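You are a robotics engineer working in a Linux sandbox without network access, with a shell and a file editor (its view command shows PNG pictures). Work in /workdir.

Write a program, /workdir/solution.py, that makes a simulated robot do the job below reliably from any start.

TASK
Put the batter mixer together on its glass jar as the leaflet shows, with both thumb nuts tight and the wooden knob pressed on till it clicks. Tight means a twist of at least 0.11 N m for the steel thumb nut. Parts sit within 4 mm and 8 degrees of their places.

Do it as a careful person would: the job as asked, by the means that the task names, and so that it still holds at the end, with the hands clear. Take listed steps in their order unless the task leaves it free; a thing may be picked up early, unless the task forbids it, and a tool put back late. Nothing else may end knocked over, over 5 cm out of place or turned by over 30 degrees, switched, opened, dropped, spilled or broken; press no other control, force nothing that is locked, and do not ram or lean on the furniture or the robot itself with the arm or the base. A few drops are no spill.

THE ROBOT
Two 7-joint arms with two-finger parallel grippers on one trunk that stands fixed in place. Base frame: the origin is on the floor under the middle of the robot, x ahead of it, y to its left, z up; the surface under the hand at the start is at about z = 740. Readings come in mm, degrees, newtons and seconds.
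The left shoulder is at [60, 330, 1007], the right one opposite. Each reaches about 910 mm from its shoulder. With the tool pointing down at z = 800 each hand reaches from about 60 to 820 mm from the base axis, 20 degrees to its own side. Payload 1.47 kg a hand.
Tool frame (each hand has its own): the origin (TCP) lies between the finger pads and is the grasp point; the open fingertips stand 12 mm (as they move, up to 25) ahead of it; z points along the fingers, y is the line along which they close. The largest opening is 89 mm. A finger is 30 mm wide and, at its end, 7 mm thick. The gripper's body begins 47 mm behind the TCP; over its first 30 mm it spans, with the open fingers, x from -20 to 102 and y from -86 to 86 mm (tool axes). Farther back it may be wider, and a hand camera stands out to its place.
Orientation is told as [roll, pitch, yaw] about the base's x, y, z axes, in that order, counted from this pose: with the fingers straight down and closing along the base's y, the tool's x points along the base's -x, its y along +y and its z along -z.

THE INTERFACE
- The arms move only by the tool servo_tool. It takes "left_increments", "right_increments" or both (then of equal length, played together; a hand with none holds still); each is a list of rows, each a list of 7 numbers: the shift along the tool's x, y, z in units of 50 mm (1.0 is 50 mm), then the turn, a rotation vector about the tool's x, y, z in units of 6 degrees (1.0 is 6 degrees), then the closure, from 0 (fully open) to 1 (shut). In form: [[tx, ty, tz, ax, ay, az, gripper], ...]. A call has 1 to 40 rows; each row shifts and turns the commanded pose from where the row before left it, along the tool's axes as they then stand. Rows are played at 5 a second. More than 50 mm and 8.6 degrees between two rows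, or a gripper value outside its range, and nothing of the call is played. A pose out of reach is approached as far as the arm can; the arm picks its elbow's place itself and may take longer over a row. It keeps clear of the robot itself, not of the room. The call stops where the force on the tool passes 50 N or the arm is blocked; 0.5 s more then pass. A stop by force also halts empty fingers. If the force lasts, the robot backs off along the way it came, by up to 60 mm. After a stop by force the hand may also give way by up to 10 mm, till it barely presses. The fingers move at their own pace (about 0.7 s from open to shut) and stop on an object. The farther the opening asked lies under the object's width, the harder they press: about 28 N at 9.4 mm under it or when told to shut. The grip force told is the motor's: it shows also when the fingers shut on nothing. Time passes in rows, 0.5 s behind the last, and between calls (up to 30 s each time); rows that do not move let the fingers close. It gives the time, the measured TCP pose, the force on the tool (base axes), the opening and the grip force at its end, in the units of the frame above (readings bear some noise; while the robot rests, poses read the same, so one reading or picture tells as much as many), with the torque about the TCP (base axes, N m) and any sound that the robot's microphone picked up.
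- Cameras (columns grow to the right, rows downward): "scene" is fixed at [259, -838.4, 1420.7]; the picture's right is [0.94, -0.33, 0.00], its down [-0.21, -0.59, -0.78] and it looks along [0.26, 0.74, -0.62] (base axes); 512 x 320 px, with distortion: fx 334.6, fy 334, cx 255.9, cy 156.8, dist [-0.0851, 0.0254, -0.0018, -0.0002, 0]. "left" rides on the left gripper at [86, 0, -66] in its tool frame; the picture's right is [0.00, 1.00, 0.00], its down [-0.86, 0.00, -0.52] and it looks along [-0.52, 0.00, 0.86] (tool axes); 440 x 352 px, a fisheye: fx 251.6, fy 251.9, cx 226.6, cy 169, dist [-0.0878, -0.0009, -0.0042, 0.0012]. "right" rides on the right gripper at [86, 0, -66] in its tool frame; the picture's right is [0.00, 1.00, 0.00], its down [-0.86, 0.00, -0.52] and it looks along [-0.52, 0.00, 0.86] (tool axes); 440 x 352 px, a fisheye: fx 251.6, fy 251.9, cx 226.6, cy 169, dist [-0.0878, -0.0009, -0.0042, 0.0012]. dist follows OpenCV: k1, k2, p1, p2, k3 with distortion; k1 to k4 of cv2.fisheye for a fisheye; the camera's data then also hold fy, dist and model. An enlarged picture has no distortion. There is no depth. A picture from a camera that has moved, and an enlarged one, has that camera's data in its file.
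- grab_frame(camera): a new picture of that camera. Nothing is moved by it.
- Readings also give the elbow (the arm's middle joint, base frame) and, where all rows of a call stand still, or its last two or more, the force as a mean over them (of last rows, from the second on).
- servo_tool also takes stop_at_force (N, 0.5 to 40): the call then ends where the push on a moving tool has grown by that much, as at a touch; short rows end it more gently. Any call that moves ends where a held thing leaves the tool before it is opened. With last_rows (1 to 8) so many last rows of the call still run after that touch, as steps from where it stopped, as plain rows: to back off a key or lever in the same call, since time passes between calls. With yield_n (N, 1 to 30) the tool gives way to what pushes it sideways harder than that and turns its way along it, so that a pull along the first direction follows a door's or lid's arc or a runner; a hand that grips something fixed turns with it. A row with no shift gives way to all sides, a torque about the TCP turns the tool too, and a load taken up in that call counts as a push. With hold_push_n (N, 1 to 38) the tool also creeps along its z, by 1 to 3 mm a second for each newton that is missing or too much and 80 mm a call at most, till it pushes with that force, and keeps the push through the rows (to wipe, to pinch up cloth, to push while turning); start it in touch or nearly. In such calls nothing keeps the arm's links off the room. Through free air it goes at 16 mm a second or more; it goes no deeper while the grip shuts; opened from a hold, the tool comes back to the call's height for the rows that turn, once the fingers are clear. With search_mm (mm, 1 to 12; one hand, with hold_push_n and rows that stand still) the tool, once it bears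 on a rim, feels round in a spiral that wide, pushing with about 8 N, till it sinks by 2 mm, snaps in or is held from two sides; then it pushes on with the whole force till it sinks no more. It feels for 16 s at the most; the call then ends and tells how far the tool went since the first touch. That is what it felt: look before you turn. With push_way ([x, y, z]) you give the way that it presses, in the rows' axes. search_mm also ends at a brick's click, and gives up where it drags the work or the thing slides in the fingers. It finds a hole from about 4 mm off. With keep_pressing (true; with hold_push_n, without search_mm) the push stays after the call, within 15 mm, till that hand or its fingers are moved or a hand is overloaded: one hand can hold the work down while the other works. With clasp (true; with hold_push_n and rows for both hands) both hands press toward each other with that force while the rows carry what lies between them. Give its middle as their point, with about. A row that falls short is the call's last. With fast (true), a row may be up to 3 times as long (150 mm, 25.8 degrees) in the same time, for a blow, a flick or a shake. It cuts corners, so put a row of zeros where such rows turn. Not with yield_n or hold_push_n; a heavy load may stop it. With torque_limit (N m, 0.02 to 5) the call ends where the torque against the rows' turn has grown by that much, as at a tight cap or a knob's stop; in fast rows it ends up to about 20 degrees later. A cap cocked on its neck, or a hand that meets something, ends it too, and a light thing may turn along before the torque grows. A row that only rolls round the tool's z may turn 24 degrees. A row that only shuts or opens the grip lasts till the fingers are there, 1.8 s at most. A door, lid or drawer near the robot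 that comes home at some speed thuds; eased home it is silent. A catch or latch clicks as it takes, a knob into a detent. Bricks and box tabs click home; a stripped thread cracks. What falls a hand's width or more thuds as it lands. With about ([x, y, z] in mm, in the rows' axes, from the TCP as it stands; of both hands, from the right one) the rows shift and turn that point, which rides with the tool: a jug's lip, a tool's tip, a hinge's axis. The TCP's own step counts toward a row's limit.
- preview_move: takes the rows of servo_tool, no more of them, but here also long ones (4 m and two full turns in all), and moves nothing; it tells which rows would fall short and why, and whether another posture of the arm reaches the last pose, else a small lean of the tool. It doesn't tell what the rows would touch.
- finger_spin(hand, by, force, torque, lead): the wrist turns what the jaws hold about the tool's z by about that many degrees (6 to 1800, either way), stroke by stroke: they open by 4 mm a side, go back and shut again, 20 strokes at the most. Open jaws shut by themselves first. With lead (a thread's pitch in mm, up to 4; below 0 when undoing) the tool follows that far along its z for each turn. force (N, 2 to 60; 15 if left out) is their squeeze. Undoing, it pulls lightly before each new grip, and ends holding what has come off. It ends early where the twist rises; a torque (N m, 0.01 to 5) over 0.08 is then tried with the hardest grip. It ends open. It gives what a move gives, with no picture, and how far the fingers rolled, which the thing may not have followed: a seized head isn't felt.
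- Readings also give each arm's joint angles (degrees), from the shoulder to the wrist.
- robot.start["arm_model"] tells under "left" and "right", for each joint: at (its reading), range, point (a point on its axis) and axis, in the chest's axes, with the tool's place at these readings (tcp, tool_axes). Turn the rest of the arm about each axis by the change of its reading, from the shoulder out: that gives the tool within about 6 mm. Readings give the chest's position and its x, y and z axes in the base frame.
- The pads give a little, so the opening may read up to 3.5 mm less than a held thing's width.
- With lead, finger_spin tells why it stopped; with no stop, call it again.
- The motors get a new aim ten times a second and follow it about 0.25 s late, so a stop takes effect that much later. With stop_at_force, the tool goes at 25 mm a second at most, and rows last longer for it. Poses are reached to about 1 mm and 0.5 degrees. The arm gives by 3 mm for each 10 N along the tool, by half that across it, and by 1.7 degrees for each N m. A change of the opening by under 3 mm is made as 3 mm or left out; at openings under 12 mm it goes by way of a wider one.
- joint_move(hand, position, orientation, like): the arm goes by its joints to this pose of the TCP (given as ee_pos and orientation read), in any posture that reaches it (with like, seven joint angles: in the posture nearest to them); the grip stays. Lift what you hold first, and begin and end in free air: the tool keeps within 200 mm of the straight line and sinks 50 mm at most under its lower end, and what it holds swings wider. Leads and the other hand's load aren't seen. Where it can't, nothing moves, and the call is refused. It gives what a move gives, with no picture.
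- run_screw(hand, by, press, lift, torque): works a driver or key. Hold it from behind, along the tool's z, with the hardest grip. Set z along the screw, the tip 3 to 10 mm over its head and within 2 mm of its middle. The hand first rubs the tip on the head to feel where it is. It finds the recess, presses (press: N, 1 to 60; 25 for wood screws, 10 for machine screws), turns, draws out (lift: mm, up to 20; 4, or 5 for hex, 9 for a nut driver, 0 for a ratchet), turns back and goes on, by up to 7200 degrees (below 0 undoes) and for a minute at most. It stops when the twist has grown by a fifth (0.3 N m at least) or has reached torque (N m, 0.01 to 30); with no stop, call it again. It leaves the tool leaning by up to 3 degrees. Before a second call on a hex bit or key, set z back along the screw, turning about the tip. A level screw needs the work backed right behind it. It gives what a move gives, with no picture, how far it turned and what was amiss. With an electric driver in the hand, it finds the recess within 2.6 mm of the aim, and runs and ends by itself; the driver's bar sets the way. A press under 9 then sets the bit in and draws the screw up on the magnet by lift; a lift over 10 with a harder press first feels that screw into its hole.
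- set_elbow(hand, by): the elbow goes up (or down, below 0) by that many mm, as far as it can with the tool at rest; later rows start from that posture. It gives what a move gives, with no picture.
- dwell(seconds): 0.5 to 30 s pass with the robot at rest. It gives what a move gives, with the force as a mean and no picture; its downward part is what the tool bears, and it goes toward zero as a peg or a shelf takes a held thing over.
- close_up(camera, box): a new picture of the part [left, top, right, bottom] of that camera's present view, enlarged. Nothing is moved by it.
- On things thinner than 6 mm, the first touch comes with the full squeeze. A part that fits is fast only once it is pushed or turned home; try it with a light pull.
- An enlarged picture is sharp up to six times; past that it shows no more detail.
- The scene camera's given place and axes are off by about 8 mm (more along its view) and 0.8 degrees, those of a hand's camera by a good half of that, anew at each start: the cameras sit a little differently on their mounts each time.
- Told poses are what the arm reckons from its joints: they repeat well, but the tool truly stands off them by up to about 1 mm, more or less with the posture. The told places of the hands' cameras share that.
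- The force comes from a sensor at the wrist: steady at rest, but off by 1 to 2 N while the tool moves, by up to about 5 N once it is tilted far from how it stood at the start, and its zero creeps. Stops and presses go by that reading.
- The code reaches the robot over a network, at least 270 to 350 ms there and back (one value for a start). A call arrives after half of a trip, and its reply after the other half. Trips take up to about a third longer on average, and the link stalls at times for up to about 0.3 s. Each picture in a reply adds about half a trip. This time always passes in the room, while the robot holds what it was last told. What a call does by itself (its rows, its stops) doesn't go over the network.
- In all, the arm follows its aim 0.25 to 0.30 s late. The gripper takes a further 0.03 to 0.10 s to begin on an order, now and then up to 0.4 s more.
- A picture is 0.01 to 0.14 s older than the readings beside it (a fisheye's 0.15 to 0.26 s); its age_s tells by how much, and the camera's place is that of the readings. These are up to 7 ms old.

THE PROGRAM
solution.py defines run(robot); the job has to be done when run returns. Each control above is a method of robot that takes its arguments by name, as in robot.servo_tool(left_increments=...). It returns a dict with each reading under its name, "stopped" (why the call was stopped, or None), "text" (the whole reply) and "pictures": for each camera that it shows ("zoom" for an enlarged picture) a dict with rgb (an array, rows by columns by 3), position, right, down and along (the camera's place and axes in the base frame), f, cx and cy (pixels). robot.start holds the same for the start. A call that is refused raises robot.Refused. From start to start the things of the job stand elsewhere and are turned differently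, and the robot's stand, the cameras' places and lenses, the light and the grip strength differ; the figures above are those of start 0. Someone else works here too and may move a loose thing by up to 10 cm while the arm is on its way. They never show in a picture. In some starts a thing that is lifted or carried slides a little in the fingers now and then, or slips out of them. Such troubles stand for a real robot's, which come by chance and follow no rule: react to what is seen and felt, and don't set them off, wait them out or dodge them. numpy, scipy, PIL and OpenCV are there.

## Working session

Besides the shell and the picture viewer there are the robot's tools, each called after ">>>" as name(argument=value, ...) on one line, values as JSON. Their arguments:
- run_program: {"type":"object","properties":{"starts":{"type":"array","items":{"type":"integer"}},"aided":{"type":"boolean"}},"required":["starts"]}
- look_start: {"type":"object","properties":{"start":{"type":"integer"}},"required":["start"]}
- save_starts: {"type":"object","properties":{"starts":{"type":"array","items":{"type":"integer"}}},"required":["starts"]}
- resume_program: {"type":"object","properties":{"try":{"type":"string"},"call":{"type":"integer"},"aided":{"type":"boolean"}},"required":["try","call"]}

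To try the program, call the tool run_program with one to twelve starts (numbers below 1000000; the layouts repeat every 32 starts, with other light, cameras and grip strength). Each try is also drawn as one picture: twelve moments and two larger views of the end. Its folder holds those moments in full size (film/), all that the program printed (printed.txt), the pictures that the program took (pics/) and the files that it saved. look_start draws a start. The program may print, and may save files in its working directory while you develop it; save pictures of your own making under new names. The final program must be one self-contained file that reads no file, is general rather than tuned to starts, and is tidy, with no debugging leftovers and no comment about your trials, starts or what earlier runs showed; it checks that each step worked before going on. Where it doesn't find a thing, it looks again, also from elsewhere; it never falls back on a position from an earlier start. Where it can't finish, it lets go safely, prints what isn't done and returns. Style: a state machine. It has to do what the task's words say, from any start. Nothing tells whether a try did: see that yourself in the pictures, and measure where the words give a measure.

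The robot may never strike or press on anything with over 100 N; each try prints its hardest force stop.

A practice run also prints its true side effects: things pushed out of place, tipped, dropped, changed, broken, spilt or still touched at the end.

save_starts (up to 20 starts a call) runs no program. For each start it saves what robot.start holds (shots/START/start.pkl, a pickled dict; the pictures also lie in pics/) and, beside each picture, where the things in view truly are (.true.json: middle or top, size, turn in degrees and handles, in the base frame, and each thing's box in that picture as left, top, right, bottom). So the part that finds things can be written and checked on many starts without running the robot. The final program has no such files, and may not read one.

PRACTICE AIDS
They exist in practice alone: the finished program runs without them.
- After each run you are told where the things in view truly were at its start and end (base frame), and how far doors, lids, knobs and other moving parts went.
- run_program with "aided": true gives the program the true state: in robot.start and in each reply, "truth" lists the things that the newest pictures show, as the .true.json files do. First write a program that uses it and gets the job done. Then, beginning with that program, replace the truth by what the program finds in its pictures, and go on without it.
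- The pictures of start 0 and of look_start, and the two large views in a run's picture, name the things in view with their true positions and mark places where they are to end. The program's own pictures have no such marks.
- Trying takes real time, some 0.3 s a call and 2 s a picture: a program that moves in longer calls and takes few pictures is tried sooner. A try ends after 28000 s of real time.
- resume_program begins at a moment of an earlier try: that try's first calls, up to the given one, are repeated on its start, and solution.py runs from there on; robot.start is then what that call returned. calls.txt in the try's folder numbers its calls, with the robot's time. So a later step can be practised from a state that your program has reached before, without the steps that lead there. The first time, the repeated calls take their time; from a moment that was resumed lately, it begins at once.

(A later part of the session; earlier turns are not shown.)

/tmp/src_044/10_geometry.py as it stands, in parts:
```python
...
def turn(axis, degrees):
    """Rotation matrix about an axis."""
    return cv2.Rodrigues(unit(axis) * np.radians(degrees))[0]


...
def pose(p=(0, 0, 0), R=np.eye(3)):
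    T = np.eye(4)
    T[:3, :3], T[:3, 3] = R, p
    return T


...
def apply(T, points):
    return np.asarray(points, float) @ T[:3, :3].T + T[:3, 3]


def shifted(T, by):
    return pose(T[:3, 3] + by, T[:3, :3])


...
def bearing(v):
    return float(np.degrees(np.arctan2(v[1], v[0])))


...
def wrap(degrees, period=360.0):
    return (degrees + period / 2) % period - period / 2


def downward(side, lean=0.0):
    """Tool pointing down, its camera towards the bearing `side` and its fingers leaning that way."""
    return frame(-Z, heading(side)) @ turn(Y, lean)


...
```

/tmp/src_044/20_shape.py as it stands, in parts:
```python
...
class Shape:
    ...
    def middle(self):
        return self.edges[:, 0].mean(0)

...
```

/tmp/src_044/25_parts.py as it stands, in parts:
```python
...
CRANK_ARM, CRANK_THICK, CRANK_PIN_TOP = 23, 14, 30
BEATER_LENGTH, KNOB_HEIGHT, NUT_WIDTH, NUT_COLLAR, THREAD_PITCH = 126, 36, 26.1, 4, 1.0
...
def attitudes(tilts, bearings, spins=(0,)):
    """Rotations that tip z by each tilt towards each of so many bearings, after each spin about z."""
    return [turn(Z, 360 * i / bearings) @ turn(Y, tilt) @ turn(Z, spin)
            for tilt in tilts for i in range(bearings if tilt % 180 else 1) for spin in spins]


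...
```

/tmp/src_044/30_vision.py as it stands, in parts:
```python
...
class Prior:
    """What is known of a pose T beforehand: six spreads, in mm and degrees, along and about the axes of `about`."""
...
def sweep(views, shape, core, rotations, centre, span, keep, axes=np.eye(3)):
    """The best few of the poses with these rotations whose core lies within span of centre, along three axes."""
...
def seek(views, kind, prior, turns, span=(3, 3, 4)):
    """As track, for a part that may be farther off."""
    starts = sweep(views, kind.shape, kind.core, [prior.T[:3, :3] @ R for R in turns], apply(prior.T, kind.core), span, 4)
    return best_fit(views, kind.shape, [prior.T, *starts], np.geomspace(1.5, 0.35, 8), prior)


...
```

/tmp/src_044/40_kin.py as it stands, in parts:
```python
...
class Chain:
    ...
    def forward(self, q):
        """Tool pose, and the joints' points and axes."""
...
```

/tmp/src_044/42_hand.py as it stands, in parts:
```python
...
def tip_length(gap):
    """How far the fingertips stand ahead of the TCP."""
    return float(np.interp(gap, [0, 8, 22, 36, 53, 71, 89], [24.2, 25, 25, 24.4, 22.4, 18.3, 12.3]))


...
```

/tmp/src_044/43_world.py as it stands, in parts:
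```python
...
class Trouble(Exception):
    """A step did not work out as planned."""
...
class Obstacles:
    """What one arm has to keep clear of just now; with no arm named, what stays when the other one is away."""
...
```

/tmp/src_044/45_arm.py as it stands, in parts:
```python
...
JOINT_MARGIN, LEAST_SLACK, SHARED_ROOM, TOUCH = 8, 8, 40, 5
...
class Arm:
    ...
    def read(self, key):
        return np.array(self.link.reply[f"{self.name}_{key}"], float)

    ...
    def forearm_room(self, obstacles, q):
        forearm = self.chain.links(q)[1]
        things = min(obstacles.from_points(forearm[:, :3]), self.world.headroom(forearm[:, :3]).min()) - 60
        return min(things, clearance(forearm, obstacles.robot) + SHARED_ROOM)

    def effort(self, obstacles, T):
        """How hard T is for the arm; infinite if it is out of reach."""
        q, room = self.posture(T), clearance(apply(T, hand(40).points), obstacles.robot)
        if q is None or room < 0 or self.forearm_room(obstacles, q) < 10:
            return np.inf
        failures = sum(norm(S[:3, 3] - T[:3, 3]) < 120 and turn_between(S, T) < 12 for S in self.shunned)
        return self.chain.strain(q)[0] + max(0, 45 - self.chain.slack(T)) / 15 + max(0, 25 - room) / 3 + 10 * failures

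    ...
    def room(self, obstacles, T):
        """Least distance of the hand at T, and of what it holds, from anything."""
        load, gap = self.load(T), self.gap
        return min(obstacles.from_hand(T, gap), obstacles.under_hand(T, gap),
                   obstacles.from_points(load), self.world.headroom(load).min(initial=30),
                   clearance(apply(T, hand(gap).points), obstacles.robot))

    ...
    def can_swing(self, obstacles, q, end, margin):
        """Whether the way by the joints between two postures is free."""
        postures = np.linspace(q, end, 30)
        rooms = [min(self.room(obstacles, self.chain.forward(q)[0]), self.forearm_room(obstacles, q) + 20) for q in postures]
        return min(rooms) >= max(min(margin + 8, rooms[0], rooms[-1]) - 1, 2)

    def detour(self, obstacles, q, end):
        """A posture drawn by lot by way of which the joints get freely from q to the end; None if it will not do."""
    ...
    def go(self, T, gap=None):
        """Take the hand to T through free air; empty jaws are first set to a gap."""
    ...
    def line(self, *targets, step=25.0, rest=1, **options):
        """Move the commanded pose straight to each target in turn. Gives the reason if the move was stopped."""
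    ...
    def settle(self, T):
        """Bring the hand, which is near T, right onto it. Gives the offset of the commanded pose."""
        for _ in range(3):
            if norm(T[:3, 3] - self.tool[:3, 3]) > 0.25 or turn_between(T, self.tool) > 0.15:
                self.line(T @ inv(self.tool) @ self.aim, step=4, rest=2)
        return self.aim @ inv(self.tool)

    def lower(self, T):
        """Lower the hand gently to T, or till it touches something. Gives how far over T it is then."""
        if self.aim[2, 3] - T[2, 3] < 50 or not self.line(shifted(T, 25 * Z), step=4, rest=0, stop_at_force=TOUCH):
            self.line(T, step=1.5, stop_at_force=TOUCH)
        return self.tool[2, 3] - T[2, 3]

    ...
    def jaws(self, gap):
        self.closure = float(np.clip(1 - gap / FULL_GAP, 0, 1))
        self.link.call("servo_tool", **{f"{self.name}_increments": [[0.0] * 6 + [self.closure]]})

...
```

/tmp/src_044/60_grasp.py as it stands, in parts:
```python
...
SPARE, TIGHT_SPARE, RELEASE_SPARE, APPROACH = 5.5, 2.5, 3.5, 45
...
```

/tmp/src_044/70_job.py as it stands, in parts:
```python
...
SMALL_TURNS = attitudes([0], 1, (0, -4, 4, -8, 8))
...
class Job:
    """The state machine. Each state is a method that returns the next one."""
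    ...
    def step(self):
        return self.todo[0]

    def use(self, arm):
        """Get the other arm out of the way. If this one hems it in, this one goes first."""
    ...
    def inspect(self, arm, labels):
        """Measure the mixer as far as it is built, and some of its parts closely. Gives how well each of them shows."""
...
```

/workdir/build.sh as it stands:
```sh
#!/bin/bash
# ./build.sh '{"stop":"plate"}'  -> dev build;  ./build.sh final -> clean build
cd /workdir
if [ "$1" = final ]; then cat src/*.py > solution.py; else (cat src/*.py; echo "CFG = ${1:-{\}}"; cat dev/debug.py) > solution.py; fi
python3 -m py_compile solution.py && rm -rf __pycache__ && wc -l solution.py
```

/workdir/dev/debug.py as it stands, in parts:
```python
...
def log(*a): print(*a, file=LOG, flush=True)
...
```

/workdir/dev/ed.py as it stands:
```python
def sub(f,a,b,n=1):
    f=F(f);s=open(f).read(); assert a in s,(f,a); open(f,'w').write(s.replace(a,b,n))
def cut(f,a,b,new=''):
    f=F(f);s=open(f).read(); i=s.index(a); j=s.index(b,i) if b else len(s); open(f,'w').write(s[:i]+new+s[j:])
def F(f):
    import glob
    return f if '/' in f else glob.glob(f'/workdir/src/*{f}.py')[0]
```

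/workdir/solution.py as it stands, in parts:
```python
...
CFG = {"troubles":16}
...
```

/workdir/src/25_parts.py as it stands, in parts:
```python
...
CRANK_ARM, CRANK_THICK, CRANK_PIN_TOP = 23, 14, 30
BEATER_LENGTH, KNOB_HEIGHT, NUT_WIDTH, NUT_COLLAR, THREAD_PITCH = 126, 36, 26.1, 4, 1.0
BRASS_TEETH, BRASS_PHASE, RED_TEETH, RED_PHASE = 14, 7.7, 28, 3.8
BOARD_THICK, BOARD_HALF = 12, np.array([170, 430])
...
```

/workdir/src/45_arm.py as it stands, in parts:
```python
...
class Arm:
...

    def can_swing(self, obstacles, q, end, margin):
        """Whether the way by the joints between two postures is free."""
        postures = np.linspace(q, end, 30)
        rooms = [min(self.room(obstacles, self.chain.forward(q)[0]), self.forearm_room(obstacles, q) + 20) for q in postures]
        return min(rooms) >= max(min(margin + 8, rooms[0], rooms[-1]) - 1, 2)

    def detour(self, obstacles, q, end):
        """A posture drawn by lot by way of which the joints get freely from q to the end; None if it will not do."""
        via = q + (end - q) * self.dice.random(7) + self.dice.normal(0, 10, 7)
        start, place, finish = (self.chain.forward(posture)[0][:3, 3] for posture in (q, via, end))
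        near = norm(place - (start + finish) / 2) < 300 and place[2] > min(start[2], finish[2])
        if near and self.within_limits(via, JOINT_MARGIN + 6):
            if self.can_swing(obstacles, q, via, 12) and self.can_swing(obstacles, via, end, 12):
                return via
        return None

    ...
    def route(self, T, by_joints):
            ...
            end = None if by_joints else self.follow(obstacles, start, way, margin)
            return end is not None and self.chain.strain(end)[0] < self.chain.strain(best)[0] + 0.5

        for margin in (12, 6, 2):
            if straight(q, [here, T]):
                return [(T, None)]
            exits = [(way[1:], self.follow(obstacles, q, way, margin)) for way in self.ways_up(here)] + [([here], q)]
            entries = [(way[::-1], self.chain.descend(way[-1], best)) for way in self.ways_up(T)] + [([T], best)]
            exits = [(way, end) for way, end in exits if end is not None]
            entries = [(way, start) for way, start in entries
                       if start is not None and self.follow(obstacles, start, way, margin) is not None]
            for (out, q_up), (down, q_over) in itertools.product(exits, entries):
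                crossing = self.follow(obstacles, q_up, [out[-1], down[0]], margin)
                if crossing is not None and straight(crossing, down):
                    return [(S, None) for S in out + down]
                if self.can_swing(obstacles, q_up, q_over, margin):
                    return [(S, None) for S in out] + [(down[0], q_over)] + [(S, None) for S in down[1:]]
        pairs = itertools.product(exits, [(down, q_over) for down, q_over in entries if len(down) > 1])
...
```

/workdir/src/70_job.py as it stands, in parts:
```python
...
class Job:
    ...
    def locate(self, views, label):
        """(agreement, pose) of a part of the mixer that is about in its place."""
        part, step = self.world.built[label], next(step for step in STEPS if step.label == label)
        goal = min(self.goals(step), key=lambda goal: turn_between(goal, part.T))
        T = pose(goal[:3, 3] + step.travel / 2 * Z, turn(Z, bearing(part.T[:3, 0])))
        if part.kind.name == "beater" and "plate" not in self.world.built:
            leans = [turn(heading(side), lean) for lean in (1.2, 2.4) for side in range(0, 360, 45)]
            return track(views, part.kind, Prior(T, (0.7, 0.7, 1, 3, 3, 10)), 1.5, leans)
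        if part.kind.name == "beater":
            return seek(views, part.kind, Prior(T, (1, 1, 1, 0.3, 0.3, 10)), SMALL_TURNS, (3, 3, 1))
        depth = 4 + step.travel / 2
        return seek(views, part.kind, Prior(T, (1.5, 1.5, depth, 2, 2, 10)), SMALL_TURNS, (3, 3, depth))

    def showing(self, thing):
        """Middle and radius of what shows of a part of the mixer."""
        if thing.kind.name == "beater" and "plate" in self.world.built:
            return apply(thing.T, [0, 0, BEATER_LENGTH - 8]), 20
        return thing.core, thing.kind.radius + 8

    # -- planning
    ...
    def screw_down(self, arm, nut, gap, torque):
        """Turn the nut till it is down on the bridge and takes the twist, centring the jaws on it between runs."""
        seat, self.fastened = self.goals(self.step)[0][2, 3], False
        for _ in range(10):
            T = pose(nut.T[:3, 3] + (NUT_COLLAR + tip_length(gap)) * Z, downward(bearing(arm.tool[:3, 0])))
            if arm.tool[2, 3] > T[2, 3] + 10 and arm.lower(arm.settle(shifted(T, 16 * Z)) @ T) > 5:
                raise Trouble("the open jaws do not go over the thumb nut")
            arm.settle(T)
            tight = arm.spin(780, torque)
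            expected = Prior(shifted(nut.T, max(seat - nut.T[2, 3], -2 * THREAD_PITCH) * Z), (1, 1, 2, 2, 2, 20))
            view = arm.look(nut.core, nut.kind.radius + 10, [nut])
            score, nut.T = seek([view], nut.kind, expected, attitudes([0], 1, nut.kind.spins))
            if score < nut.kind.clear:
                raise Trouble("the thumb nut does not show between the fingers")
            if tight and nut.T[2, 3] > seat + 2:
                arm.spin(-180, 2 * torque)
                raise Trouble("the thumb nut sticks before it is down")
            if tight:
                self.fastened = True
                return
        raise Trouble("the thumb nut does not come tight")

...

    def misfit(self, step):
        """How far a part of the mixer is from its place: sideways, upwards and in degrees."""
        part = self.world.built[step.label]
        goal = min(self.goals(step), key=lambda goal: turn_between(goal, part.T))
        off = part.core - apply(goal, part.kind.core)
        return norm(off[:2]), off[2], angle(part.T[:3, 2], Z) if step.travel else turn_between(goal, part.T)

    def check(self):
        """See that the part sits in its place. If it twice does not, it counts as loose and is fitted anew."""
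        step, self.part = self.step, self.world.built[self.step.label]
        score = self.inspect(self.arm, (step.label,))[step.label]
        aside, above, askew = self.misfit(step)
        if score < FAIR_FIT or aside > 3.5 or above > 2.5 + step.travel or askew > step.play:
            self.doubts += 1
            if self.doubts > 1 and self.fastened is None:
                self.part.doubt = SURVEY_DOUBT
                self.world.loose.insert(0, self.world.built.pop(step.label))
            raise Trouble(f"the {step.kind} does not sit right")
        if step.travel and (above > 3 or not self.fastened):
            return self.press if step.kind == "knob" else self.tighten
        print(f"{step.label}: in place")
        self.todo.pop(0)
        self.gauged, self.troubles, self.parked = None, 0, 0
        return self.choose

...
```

```bash
cd /workdir; cat > /tmp/e1.py <<'EOF'
exec(open('/workdir/dev/ed.py').read())
cut('arm','    def can_swing(','    def detour(','''    def can_swing(self, obstacles, q, end, margin):
        """Whether the way by the joints between two postures is free, even if it sags in its middle."""
        postures, sags = np.linspace(q, end, 30), 4 * margin * np.sin(np.linspace(0, np.pi, 30))
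        rooms = [min(self.room(obstacles, shifted(self.chain.forward(q)[0], -sag * Z)), self.forearm_room(obstacles, q) + 20)
                 for q, sag in zip(postures, sags)]
        return min(rooms) >= max(min(margin + 8, rooms[0], rooms[-1]) - 1, 2)

''')
sub('arm','''            exits = [(way, end) for way, end in exits if end is not None]
''','''            exits = [(way, end) for way, end in exits[::-1 if by_joints else 1] if end is not None]
''')
sub('job','''        depth = 4 + step.travel / 2
''','''        if part.kind.name == "crank":
            socket, spread = np.array([*step.socket, 0]), (1.5, 1.5, 4, 2, 2, 10)
            swung = sweep(views, part.kind.shape, socket, attitudes([0], 1, range(0, 360, 3)), apply(T, socket), (2, 2, 3), 2)
            return max((seek(views, part.kind, Prior(S, spread), SMALL_TURNS) for S in [T, *swung]), key=first)
        depth = 4 + step.travel / 2
''')
sub('job','''        return thing.core, thing.kind.radius + 8
''','''        if thing.kind.name == "crank":
            return apply(thing.T, [-CRANK_ARM, 0, CRANK_THICK]), 2 * CRANK_ARM + 14
        return thing.core, thing.kind.radius + 8
''')
sub('job','nut.T[2, 3] > seat + 2:','nut.T[2, 3] > seat + 3:')
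sub('job','''    def misfit(self, step):''','''    def crank_error(self):
        """Degrees by which the crank is turned from pointing between the brass gears."""
        return wrap(bearing(self.world.built["crank"].T[:3, 0]) - bearing(-self.world.built["plate"].T[:3, 1]))

    def wind_back(self):
        """Turn the crank towards its place, with the knob loosely between the jaws."""
        crank, knob, gap = self.world.built["crank"].T, self.part.T, KNOB_WIDTH + 2 * SPARE
        axle, error, obstacles = apply(crank, [-CRANK_ARM, 0, 0]), self.crank_error(), Obstacles(self.world, None, self.part)
        arc = [pose(axle, turn(Z, spin)) @ pose(-axle) for spin in np.linspace(0, -np.clip(error, -70, 70), 8)]
        tools = [pose(apply(knob, [0, 0, KNOB_HEIGHT / 2]) + tip_length(gap) * Z, downward(bearing(crank[:3, 0]) + side))
                 for side in (0, 180)]
        _, arm, T = min(((sum(arm.effort(obstacles, move @ T) for move in arc[::7]), arm, T)
                         for arm in self.arms for T in tools), key=first)
        self.use(arm).go(shifted(T, APPROACH * Z), gap)
        offset = arm.settle(shifted(T, 25 * Z))
        if arm.lower(offset @ T) < 3:
            arm.jaws(KNOB_WIDTH + 1)
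            arm.line(*[offset @ move @ T for move in arc[1:]], step=3, stop_at_force=3 * TOUCH)
            arm.jaws(gap)
        arm.line(shifted(arm.aim, APPROACH * Z), step=6)
        raise Trouble(f"the crank stood {abs(error):.0f} degrees off and had to be turned back")

    def misfit(self, step):''')
sub('job','''        score = self.inspect(self.arm, (step.label,))[step.label]
''','''        score = min(self.inspect(self.arm, ("crank", "knob") if step.kind == "knob" else (step.label,)).values())
''')
sub('job','''        print(f"{step.label}: in place")
''','''        if step.kind == "knob" and abs(self.crank_error()) > 3:
            return self.wind_back
        print(f"{step.label}: in place")
''')
sub('parts','''BEATER_LENGTH, KNOB_HEIGHT, NUT_WIDTH, NUT_COLLAR, THREAD_PITCH = 126, 36, 26.1, 4, 1.0
''','''BEATER_LENGTH, KNOB_HEIGHT, KNOB_WIDTH = 126, 36, 25
NUT_WIDTH, NUT_COLLAR, THREAD_PITCH = 26.1, 4, 1.0
''')
EOF
python3 /tmp/e1.py; cat src/60_grasp.py; 
python3 - <<'EOF'
import glob,re
for f in sorted(glob.glob('/workdir/runs/0[34]*/log.txt')):
    py=None;out=[]
    for l in open(f):
        m=re.search(r'locate_base . bridged plate.*yaw (\S+)',l)
        if m: py=float(m[1])
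        m=re.search(r'locate . crank a=(\S+).*yaw (\S+)',l)
        if m and py is not None: out.append('%.1f(%s)'%((float(m[2])-py+90+180)%360-180,m[1]))
    if out: print(f.split('/')[-2],*out)
EOF
```

```text
# ---------------------------------------------------------------- grasps

SPARE, TIGHT_SPARE, RELEASE_SPARE, APPROACH = 5.5, 2.5, 3.5, 45


class Grasp:
    """The tool's pose T on a part that is `width` wide there. With `fits` the fingers end over its seat."""

    def __init__(self, T, width, cost, fits):
        self.T, self.width, self.cost, self.fits = T, width, cost, fits


class Hold:
    """A place where the jaws can take a part across its axis, between two heights.

    widths: the part's width for each bearing of the tool. floor: how low the fingers may reach.
    proud: how far before the axis the pads meet it. deepest: how far past that the fingertips may reach.
    weakness: what it counts against the hold that it is not a firm one.
    """

    def __init__(self, widths, low, high, floor, pitches, at=(0, 0), offsets=(-12, -6, 0, 6, 12),
                 proud=0, deepest=18, weakness=0):
        line = np.linspace(-0.5, 0.5, 21) * (high - low)
        self.grasps, groups = [], []
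        for group, (pitch, offset, side) in enumerate(itertools.product(pitches, offsets, widths)):
            R = downward(side, pitch)
            middle = [*at, (low + high) / 2] - proud * np.sign(pitch) * heading(side)
            for bite in range(-3, deepest + 1):
                covered = (np.abs(line * R[2, 0] - offset) < PAD_HALF - 2) & (bite - line * R[2, 2] > 0.7)
                overlap = covered.mean() * (high - low)
                if overlap > 4:
                    tip = middle + R @ [offset, 0, bite]
                    cost = 5 * max(0, 1 - overlap / min(high - low, 16)) + 0.12 * (18 - bite) + 0.06 * abs(offset)
                    self.grasps.append(Grasp(pose(tip - R[:, 2] * tip_length(widths[side]), R), widths[side],
                                             cost + weakness, tip[2] - PAD_HALF * abs(R[2, 0]) >= floor))
                    groups.append(group)
        self.groups = np.array(groups)
        self.costs = np.array([grasp.cost for grasp in self.grasps])
        self.fits = np.array([grasp.fits for grasp in self.grasps])
        self.poses = np.array([grasp.T for grasp in self.grasps])
        self.corners = np.array([apply(grasp.T, [[x, y * (grasp.width / 2 + out), tip_length(grasp.width)]
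                                                 for x in (-PAD_HALF, PAD_HALF) for y in (-1, 1) for out in (0, SPARE + 7)])
                                 for grasp in self.grasps])

    def usable(self, T, world, fitting):
        """The deepest grasp of each group that comes from above and keeps the fingertips off the table."""
        up = T[2, :3] @ self.poses[:, :3, :3]
        good = (up[:, 2] < -0.52) & (np.abs(up[:, 1]) < 0.42) & (self.fits | (not fitting))
        good &= world.headroom(apply(T, self.corners)).min(1) > 1.6
        order = np.flatnonzero(good)[np.argsort(self.costs[good])]
        return [self.grasps[i] for i in order[np.unique(self.groups[order], return_index=True)[1]]]


STEEP, LEVEL, ANY_WAY = range(-30, 31, 15), (*range(-120, -59, 15), *range(60, 121, 15)), range(-135, 136, 15)


def around(width, count, phase=0.0):
    return {phase + 360 * i / count: width for i in range(count)}


@functools.cache
def shaft_hold():
    """The square end of its shaft, by which a beater is stood in its socket."""
    return Hold(around(6, 4), 108, 122, 106.5, STEEP, offsets=(-6, 0, 6))


@functools.cache
def holds(name):
    """The holds by which a kind of part is picked up.

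    A beater is taken across its cage, by the upper two wires or by one; by its shaft only to lay it elsewhere.
    """
    if name == "beater":
        return [Hold(around(43.2, 4), 32, 58, 0, LEVEL),
                Hold(around(31.3, 4, 45), 32, 58, 0, LEVEL, proud=14.2),
                Hold(around(31.3, 4, 45), 32, 58, 0, LEVEL, proud=14.2, deepest=9),
                Hold(around(2.7, 4), 32, 58, 0, (-105, -90, -75, 75, 90, 105), offsets=(-6, 0, 6),
                     proud=20.1, deepest=9, weakness=1.5),
                Hold(around(8.8, 12), 85, 107, np.inf, LEVEL, offsets=(0,), weakness=5)]
    return [Hold(*{
        "plate": (around(10, 24), 8, 26, 8, STEEP, AXLE),
        "brass gear": (around(24.8, BRASS_TEETH, BRASS_PHASE + 90 + 180 / BRASS_TEETH), 0, GEAR_THICK, 1.8, ANY_WAY),
        "red gear": (around(18, 24), 14, 36, 18, range(-90, 91, 15)),
        "bridge": (around(28, 2), 0, BRIDGE_THICK, 1.5, STEEP),
        "thumb nut": (around(NUT_WIDTH, 12, 15), NUT_COLLAR, NUT_THICK, 2, ANY_WAY),
        "crank": (around(22, 2), 0, CRANK_THICK, 1.8, range(-45, 46, 15), (-8, 0)),
        "knob": (around(25, 24), 21, 31, 4, ANY_WAY),
    }[name])]


def tilt_cost(T):
    return (angle(T[:3, 2], -Z) / 28) ** 2


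def cramp_cost(room):
    return 0.5 * max(0, 7 - room) + 2 * max(0, 2 - room)


def passes(grip, width, grasp):
    """(cost, grasp) for each quarter turn of a grasp on a beater's shaft that keeps clear of the hand that holds it."""
    turned = [pose(R=turn(Z, quarter)) @ grasp.T for quarter in QUARTERS]
    rooms = [hand(width + 20).distance(apply(grip @ T, hand(24).points)).min() for T in turned]
    return [(max(0, 30 - room) / 6, Grasp(T, grasp.width, 0, True)) for room, T in zip(rooms, turned) if room > 6]


def plan_pick(world, arms, thing, onward, fitting):
    """The best (cost, arm, grasp, gap) for picking a part up, or None. onward(arm, grasp) is the cost of what follows."""
    obstacles, options, found = Obstacles(world, None, thing), [], []
    for grasp in (grasp for hold in holds(thing.kind.name) for grasp in hold.usable(thing.T, world, fitting)):
        T = thing.T @ grasp.T
        if max(arm.chain.slack(T) for arm in arms) < LEAST_SLACK:
            continue
        for spare, cost in ((SPARE, 0), (TIGHT_SPARE, 2)):
            gap = grasp.width + 2 * spare
            way = [shifted(T, -share * APPROACH * along) for along in (T[:3, 2], -Z) for share in (0.5, 1)]
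            room = min(obstacles.from_hand(S, gap) for S in (T, *way))
            free = obstacles.under_hand(T, gap) > 1.2 and hand(gap).distance(apply(inv(grasp.T), thing.kind.cloud)).min() > 1.5
            if room > 0.3 and free:
                options.append((cost + grasp.cost + tilt_cost(T) + 8 * T[2, 1] ** 2 + cramp_cost(room), grasp, gap))
            if room > 3:
                break
    for cost, grasp, gap in sorted(options, key=first):
        if len(found) >= 16 or found and cost > min(plan[0] for plan in found):
            break
        T = thing.T @ grasp.T
        for arm in arms:
            if arm.chain.slack(T) >= LEAST_SLACK:
                total = cost + onward(arm, grasp) + 0.5 * arm.dice.random()
                total += arm.effort(obstacles, T) if total < np.inf else 0
                if total < np.inf and arm.posture(T @ pose([0, 0, -APPROACH])) is not None:
                    found.append((total, arm, grasp, gap))
    return min(found, key=first, default=None)


def best_landing(arm, obstacles, options, width, rise, need):
    """The best (cost, pose) among some for the tool to set a part down at; (inf, None) if none has the room needed."""
    gap, best, tried = max(width + 2 * RELEASE_SPARE, 15), (np.inf, None), 0
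    options = [(cost + tilt_cost(T), T) for cost, T in options if T[2, 2] < -0.52 and arm.chain.slack(T) >= LEAST_SLACK]
    for cost, T in sorted(options, key=first):
        if cost > best[0] or tried >= 12:
            break
        room = min(obstacles.from_hand(S, gap) for S in (T, shifted(T, Z * rise / 2), T @ pose([0, 0, -20])))
        if room > need and arm.posture(shifted(T, Z * rise)) is not None:
            tried += 1
            best = min(best, (cost + cramp_cost(room) + arm.effort(obstacles, T), T), key=first)
    return best


def rest_options(world, spots, kind, grip, width):
    """(cost, pose) of the tool for laying a part down so that it is easier to take again."""
    upright = 180 - np.degrees(np.arctan2(grip[0, 2], grip[2, 2]))
    tilts = {"beater": {98: 0, 70: 6, 50: 12}, "knob": {0: 0, 80: 3}}.get(kind.name, {0: 0, 30: 3, 90: 12})
    options = []
    for (cost, spot), side, tilt, sign in itertools.product(spots, range(0, 360, 30), tilts, (-1, 1)):
        lean = wrap(upright + sign * tilt)
        if abs(lean) < 58 and (tilt or sign > 0):
            rest = world.resting(kind, spot, downward(side, lean) @ grip[:3, :3])
            T = rest @ inv(grip)
            drop = max(0, 1.5 - world.headroom(apply(T, hand(width + 2 * RELEASE_SPARE).points)).min())
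            facing = angle(rest[:3, 2] * [1, 1, 0], -X) / 30 * (tilt >= 80 and kind.name != "beater")
            if drop < 10:
                options.append((cost + tilts[tilt] + 0.5 * drop + facing, shifted(T, Z * drop)))
    return options


def shove_starts(thing, way):
    """(cost, pose) of the tool with the shut fingertips down at a thing's middle, set to push it that way."""
    for side, lean, roll, aside in itertools.product(range(0, 360, 30), (0, -20, 20, -40, 40), (0, -20, 20), (0, -8, 8)):
        R = downward(bearing(way) + side, lean) @ turn(X, roll)
        T = pose(thing.core + aside * np.cross(Z, way) - tip_length(0) * R[:, 2], R)
        T = shifted(T, Z * (thing.cloud[:, 2].min() + 2.5 - apply(T, fingertips(0))[:, 2].min()))
        yield tilt_cost(T) + abs(aside) / 4 + 2 * abs(R[:, 0] @ way), T


def shove_ways(world, arms, thing):
    """The (cost, bearing, distance) of each free way along which a thing might be pushed, the best first."""
    obstacles, cloud, ways = Obstacles(world, None, thing), thing.cloud, []
    tall = cKDTree(obstacles.points[obstacles.points[:, 2] > world.table + 45, :2])
    for side, far in itertools.product(range(0, 360, 15), (45, 80)):
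        path = np.vstack([cloud + distance * heading(side) for distance in np.arange(far, 9, -7)])
        end = path[:len(cloud)]
        free = obstacles.from_points(path) > 2.5 and world.sunk(path) < 4
        if free and (heading(side)[0] > 0 or world.inside_board(end).min() > 0):
            reach = min(norm((end.mean(0) - arm.chain.shoulder)[:2]) for arm in arms)
            cost = max(0, 110 - tall.query(end[:, :2])[0].min()) / 10 + max(0, reach - 560) / 20 + far / 40
            ways.append((cost + max(0, 20 - np.abs(world.inside_board(end)).min()) / 5, side, far))
    return sorted(ways)


def plan_shove(world, arms, thing):
    """The (arm, start, end) with which shut fingers push a thing to where it can be picked up, or None."""
    obstacles, others = Obstacles(world, None, thing), copy.copy(world)
    others.loose = [other for other in world.loose if other is not thing]
    for _, side, far in shove_ways(world, arms, thing)[:16]:
        way, moved = heading(side), Thing(thing.kind, shifted(thing.T, far * heading(side)))
        if plan_pick(others, arms, moved, lambda arm, grasp: 0, False) is None:
            continue
        for _, T in sorted(shove_starts(thing, way), key=first):
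            behind = (shifted(T, -back * way) for back in itertools.count(10, 2))
            start = next(S for S in behind if hand(0).distance(apply(inv(S), thing.cloud)).min() > 5)
            end = shifted(start, (far + 5) * way)
            path = [shifted(start, APPROACH * Z), shifted(start, 20 * Z), start, *between(start, end, 5)]
            if all(obstacles.under_hand(S, 0) > 1.2 and obstacles.from_hand(S, 0) > 2 for S in path):
                for arm in arms:
                    if all(arm.effort(obstacles, S) < np.inf for S in (path[0], start, end)):
                        return arm, start, end
    return None


043_start43 0.1(0.76) 0.0(0.76)
044_start69 -0.8(0.78) -0.7(0.76)
044_start75 -1.0(0.70) -1.0(0.71)
044_start76 -0.1(0.76) -0.2(0.76)
044_start77 0.8(0.67) 0.8(0.68)
044_start78 0.2(0.77) 0.2(0.70)
044_start80 -0.3(0.75) -0.3(0.73)
044_start84 0.4(0.73) 0.4(0.74)
044_start93 -0.8(0.78) -0.8(0.78)
```

```bash
cd /workdir; ls runs | wc -l; for f in runs/*/log.txt; do grep -B2 -A0 'slipped' $f | grep -v '^--' | tail -n 12 | sed "s|^|$(basename $(dirname $f)) |" | cut -c1-200; done | grep -E 'slipped' | awk '{print $1, $(NF-6), $(NF-5), $3}' | head -50; df -h /workdir | tail -1; du -sh runs
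```

```text
103
030_start4 brass gear ['pick',
033_start16 the beater ['survey',
033_start23 the beater ['survey',
034_start20 brass gear ['pick',
034_start23 the bridge ['fit',
035_start19 thumb nut ['pick',
039_start24 the beater ['park',
039_start28 the beater ['hand_over',
039_start28 the plate ['pick',
039_start28 red gear ['fit',
039_start3 the beater ['hand_over',
039_start4 brass gear ['pick',
039_start4 brass gear ['pick',
039_start4 brass gear ['pick',
039_start4 the bridge ['fit',
041_start37 the plate ['survey',
041_start38 the plate ['pick',
041_start42 the beater ['hand_over',
041_start42 brass gear ['pick',
041_start42 the knob ['park',
041_start43 brass gear ['survey',
041_start44 brass gear ['park',
041_start44 the bridge ['fit',
041_start61 the beater ['hand_over',
044_start77 the plate ['fit',
044_start78 brass gear ['fit',
044_start78 brass gear ['pick',
/dev/vda        252G   12G   70G  14% /
9.9G	runs
```

```bash
cd /workdir; ls runs/044_start77/state | grep -E '^8[78]'; sed -n 880,888p runs/044_start77/calls.txt | cut -c1-160; ./build.sh '{"troubles":16,"resume":"/workdir/runs/044_start77/state/885_finish.pkl","state":"check","patch":"job.todo=[STEPS[-1]]; job.fastened=True"}'
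```

```text
876_check.pkl
885_choose.pkl
885_finish.pkl
88_gauge.pkl
88_plan.pkl
880 2418.0 s close_up
881 2422.1 s joint_move
882 2423.3 s servo_tool
883 2425.0 s servo_tool
884 2425.3 s close_up
885 2425.8 s close_up
886 2428.6 s servo_tool
887 2435.1 s servo_tool
888 2436.4 s servo_tool
2559 solution.py
```

>>> resume_program(try="044_start77", call=885)

```text
start 77: the program ran to its end; ended at 2509 s after 33 calls; force stops 0; side effects: none; picture: runs/045_start77/film.png
truly, at the start (base frame, mm): wire beater middle [398.0, 85.0, 767.0], turned -27.0 degrees; wire beater middle [633.0, 216.0, 771.0], turned -69.0 degrees; cream gear plate middle [678.0, 372.0, 775.0], turned -93.0 degrees; small brass gear middle [520.0, -108.0, 758.0], turned 36.0 degrees; small brass gear middle [697.0, 141.0, 758.0], turned -95.0 degrees; large red gear middle [673.0, -290.0, 779.0], turned -54.0 degrees; green bridge middle [570.0, -180.0, 764.0], turned -90.0 degrees; green crank middle [402.0, -3.0, 767.0], turned -47.0 degrees; steel thumb nut middle [542.0, -292.0, 759.0], turned 47.0 degrees; steel thumb nut middle [367.0, -272.0, 752.0], turned 97.0 degrees; wooden crank knob middle [675.0, -34.0, 764.0], turned -101.0 degrees; glass mixer jar middle [565.0, 20.0, 807.0], turned -90.0 degrees; oak parts board middle [545.0, 20.0, 754.0], turned -90.0 degrees
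truly, at the end (base frame, mm): wire beater middle [552.0, 45.0, 823.0], turned 1.0 degrees; wire beater middle [551.0, -7.0, 823.0], turned 91.0 degrees; cream gear plate middle [568.0, 19.0, 879.0], turned -91.0 degrees; small brass gear middle [552.0, 46.0, 874.0], turned -90.0 degrees; small brass gear middle [551.0, -6.0, 874.0], turned -89.0 degrees; large red gear middle [577.0, 19.0, 895.0], turned -90.0 degrees; green bridge middle [577.0, 19.0, 885.0], turned -91.0 degrees; green crank middle [553.0, 19.0, 920.0], turned 180.0 degrees; steel thumb nut middle [578.0, 69.0, 896.0], turned -10.0 degrees; steel thumb nut middle [576.0, -31.0, 896.0], turned -68.0 degrees; wooden crank knob middle [530.0, 19.0, 936.0], turned 72.0 degrees
knob: the crank stood 11 degrees off and had to be turned back
knob: in place
The mixer is put together.
```

```bash
cd /workdir; cut -c1-240 runs/045_start77/log.txt; cat > /tmp/hook_turn.py <<'EOF'
def hook(self):
    # practice only: wind the crank away by a large angle, then forget that it was done
    CFG['hook'] = None
    crank0, knob0 = self.world.built['crank'].T.copy(), self.world.built['knob'].T.copy()
    self.part = self.world.built['knob']
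    real = Job.crank_error
    for k in range(2):
        self.inspect(self.arm, ('crank', 'knob')); self.inspect(self.arm, ('crank', 'knob'))
        Job.crank_error = lambda s: -62.0
        try: self.wind_back()
        except Trouble as t: log('hook', t)
        Job.crank_error = real
    self.world.built['crank'].T, self.world.built['knob'].T = crank0, knob0
    return self.check
EOF
./build.sh '{"troubles":16,"resume":"/workdir/runs/044_start77/state/885_finish.pkl","state":"check","patch":"job.todo=[STEPS[-1]]; job.fastened=True","hook":["knob:check","/tmp/hook_turn.py"]}'
```

```text
== #885 t=2426 real=3673 knob: check
  fit166 locate_base r bridged plate a=0.33 core [567.6   19.47 868.5 ] tilt 0.4 yaw -91.4 d [-0.04  0.37 -0.28] r [0.3  0.05 0.22]
  fit167 locate_base r bridged plate a=0.63 core [567.31  19.46 867.94] tilt 0.2 yaw -91.4
  fit168 locate_base r bridged plate a=0.63 core [567.31  19.46 867.91] tilt 0.1 yaw -91.4 d [ 0.    0.   -0.04] r [ 0.02 -0.04  0.04]
  fit169 <genexpr> r crank a=0.44 core [553.52  16.39 914.37] tilt 0.8 yaw -171.7 d [-0.63  3.31 -0.54] r [-0.27  0.75  8.73]
  fit170 <genexpr> r crank a=0.68 core [553.59  15.82 913.78] tilt 2.6 yaw -170.4 d [-0.38  0.15 -0.43] r [-0.31  2.57  0.65]
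  fit171 <genexpr> r crank a=0.68 core [553.59  15.83 913.81] tilt 2.6 yaw -170.4 d [-0.48  0.63 -1.1 ] r [-0.39  2.54  3.65]
  fit172 locate r knob a=0.66 core [529.61  11.24 938.05] tilt 2.6 yaw 59.2 d [-0.62  0.11 -5.36] r [-1.59 -2.05  0.59]
== #893 t=2433 real=3690 knob: wind_back
   #896 off left [-1.55 -0.3  -2.75] 0.4 at [ 529.7    11.27 1005.45] [] 
   #900 servo_tool left {'stop_at_force': 5} pos [530.1  10.9 960.6] F [-0.1  0.3 -0.4] M [-0.04 -0.01  0.04] gap 36.4 stop=None []
   #902 servo_tool left {'stop_at_force': 15} pos [528.9  20.3 960.9] F [-0.1 -0.2 -0.1] M [ 0.   -0.01  0.04] gap 26.3 stop=None []
!!  ['wind_back'] the crank stood 11 degrees off and had to be turned back
== #904 t=2472 real=3724 knob: choose
== #904 t=2472 real=3724 knob: check
   #905 off left [ 2.21  0.06 -1.3 ] 0.6 at [ 400.    561.04 1100.  ] [] 
   #911 joint_move right {'hand': 'right'} pos [ 421.5  104.  1033.1] F [0.4 0.4 0.5] M [ 0.03  0.09 -0.06] gap 88.9 stop=None []
  fit173 locate_base r bridged plate a=0.32 core [564.27  19.44 868.14] tilt 0.6 yaw -98.9 d [ 0.09 -2.92  0.36] r [ 0.2  -0.56 -7.49]
  fit174 locate_base r bridged plate a=0.65 core [566.99  19.2  867.68] tilt 0.0 yaw -91.6
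  fit175 locate_base r bridged plate a=0.65 core [566.99  19.2  867.66] tilt 0.0 yaw -91.6 d [ 0.   -0.   -0.02] r [ 0.   -0.    0.01]
  fit176 <genexpr> r crank a=0.35 core [552.95  18.56 913.85] tilt 1.5 yaw -178.7 d [-0.43  1.09 -0.81] r [ 0.42  1.41 -8.38]
  fit177 <genexpr> r crank a=0.64 core [552.99  19.32 913.17] tilt 2.8 yaw 179.4 d [0.53 1.5  1.31] r [ 0.66  2.77 -3.58]
  fit178 <genexpr> r crank a=0.64 core [552.94  19.3  913.25] tilt 2.8 yaw 179.4 d [-2.15  0.57 -4.21] r [ 0.77  2.69 -6.58]
  fit179 locate r knob a=0.62 core [528.47  19.68 937.81] tilt 2.5 yaw 60.8 d [-0.33  0.38 -5.35] r [-2.42 -0.74  1.25]
== #916 t=2493 real=3750 end: choose
== #916 t=2493 real=3750 end: finish
2559 solution.py
```

>>> resume_program(try="044_start77", call=885)

```text
start 77: the program ran to its end; ended at 3137 s after 389 calls; force stops 0; side effects: none; picture: runs/046_start77/film.png
truly, at the start (base frame, mm): wire beater middle [398.0, 85.0, 767.0], turned -27.0 degrees; wire beater middle [633.0, 216.0, 771.0], turned -69.0 degrees; cream gear plate middle [678.0, 372.0, 775.0], turned -93.0 degrees; small brass gear middle [520.0, -108.0, 758.0], turned 36.0 degrees; small brass gear middle [697.0, 141.0, 758.0], turned -95.0 degrees; large red gear middle [673.0, -290.0, 779.0], turned -54.0 degrees; green bridge middle [570.0, -180.0, 764.0], turned -90.0 degrees; green crank middle [402.0, -3.0, 767.0], turned -47.0 degrees; steel thumb nut middle [542.0, -292.0, 759.0], turned 47.0 degrees; steel thumb nut middle [367.0, -272.0, 752.0], turned 97.0 degrees; wooden crank knob middle [675.0, -34.0, 764.0], turned -101.0 degrees; glass mixer jar middle [565.0, 20.0, 807.0], turned -90.0 degrees; oak parts board middle [545.0, 20.0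, 754.0], turned -90.0 degrees
truly, at the end (base frame, mm): wire beater middle [552.0, 45.0, 823.0], turned 1.0 degrees; wire beater middle [551.0, -7.0, 823.0], turned 91.0 degrees; cream gear plate middle [568.0, 19.0, 879.0], turned -91.0 degrees; small brass gear middle [552.0, 46.0, 874.0], turned -90.0 degrees; small brass gear middle [551.0, -6.0, 874.0], turned -89.0 degrees; large red gear middle [577.0, 19.0, 895.0], turned -87.0 degrees; green bridge middle [577.0, 19.0, 885.0], turned -91.0 degrees; green crank middle [553.0, 18.0, 920.0], turned -177.0 degrees; steel thumb nut middle [578.0, 69.0, 896.0], turned -10.0 degrees; steel thumb nut middle [576.0, -31.0, 896.0], turned -68.0 degrees; wooden crank knob middle [530.0, 17.0, 936.0], turned 75.0 degrees
knob: the crank stood 71 degrees off and had to be turned back
knob: the knob does not sit right
knob: the knob does not sit right
knob: the plate is not where it was
knob: the plate is not where it seemed to be
knob: the plate is not where it seemed to be
knob: the plate is not where it seemed to be
knob: the plate is not where it seemed to be
knob: the plate is not where it seemed to be
knob: the plate is not where it seemed to be
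knob: the plate is not where it seemed to be
Not done: knob
```

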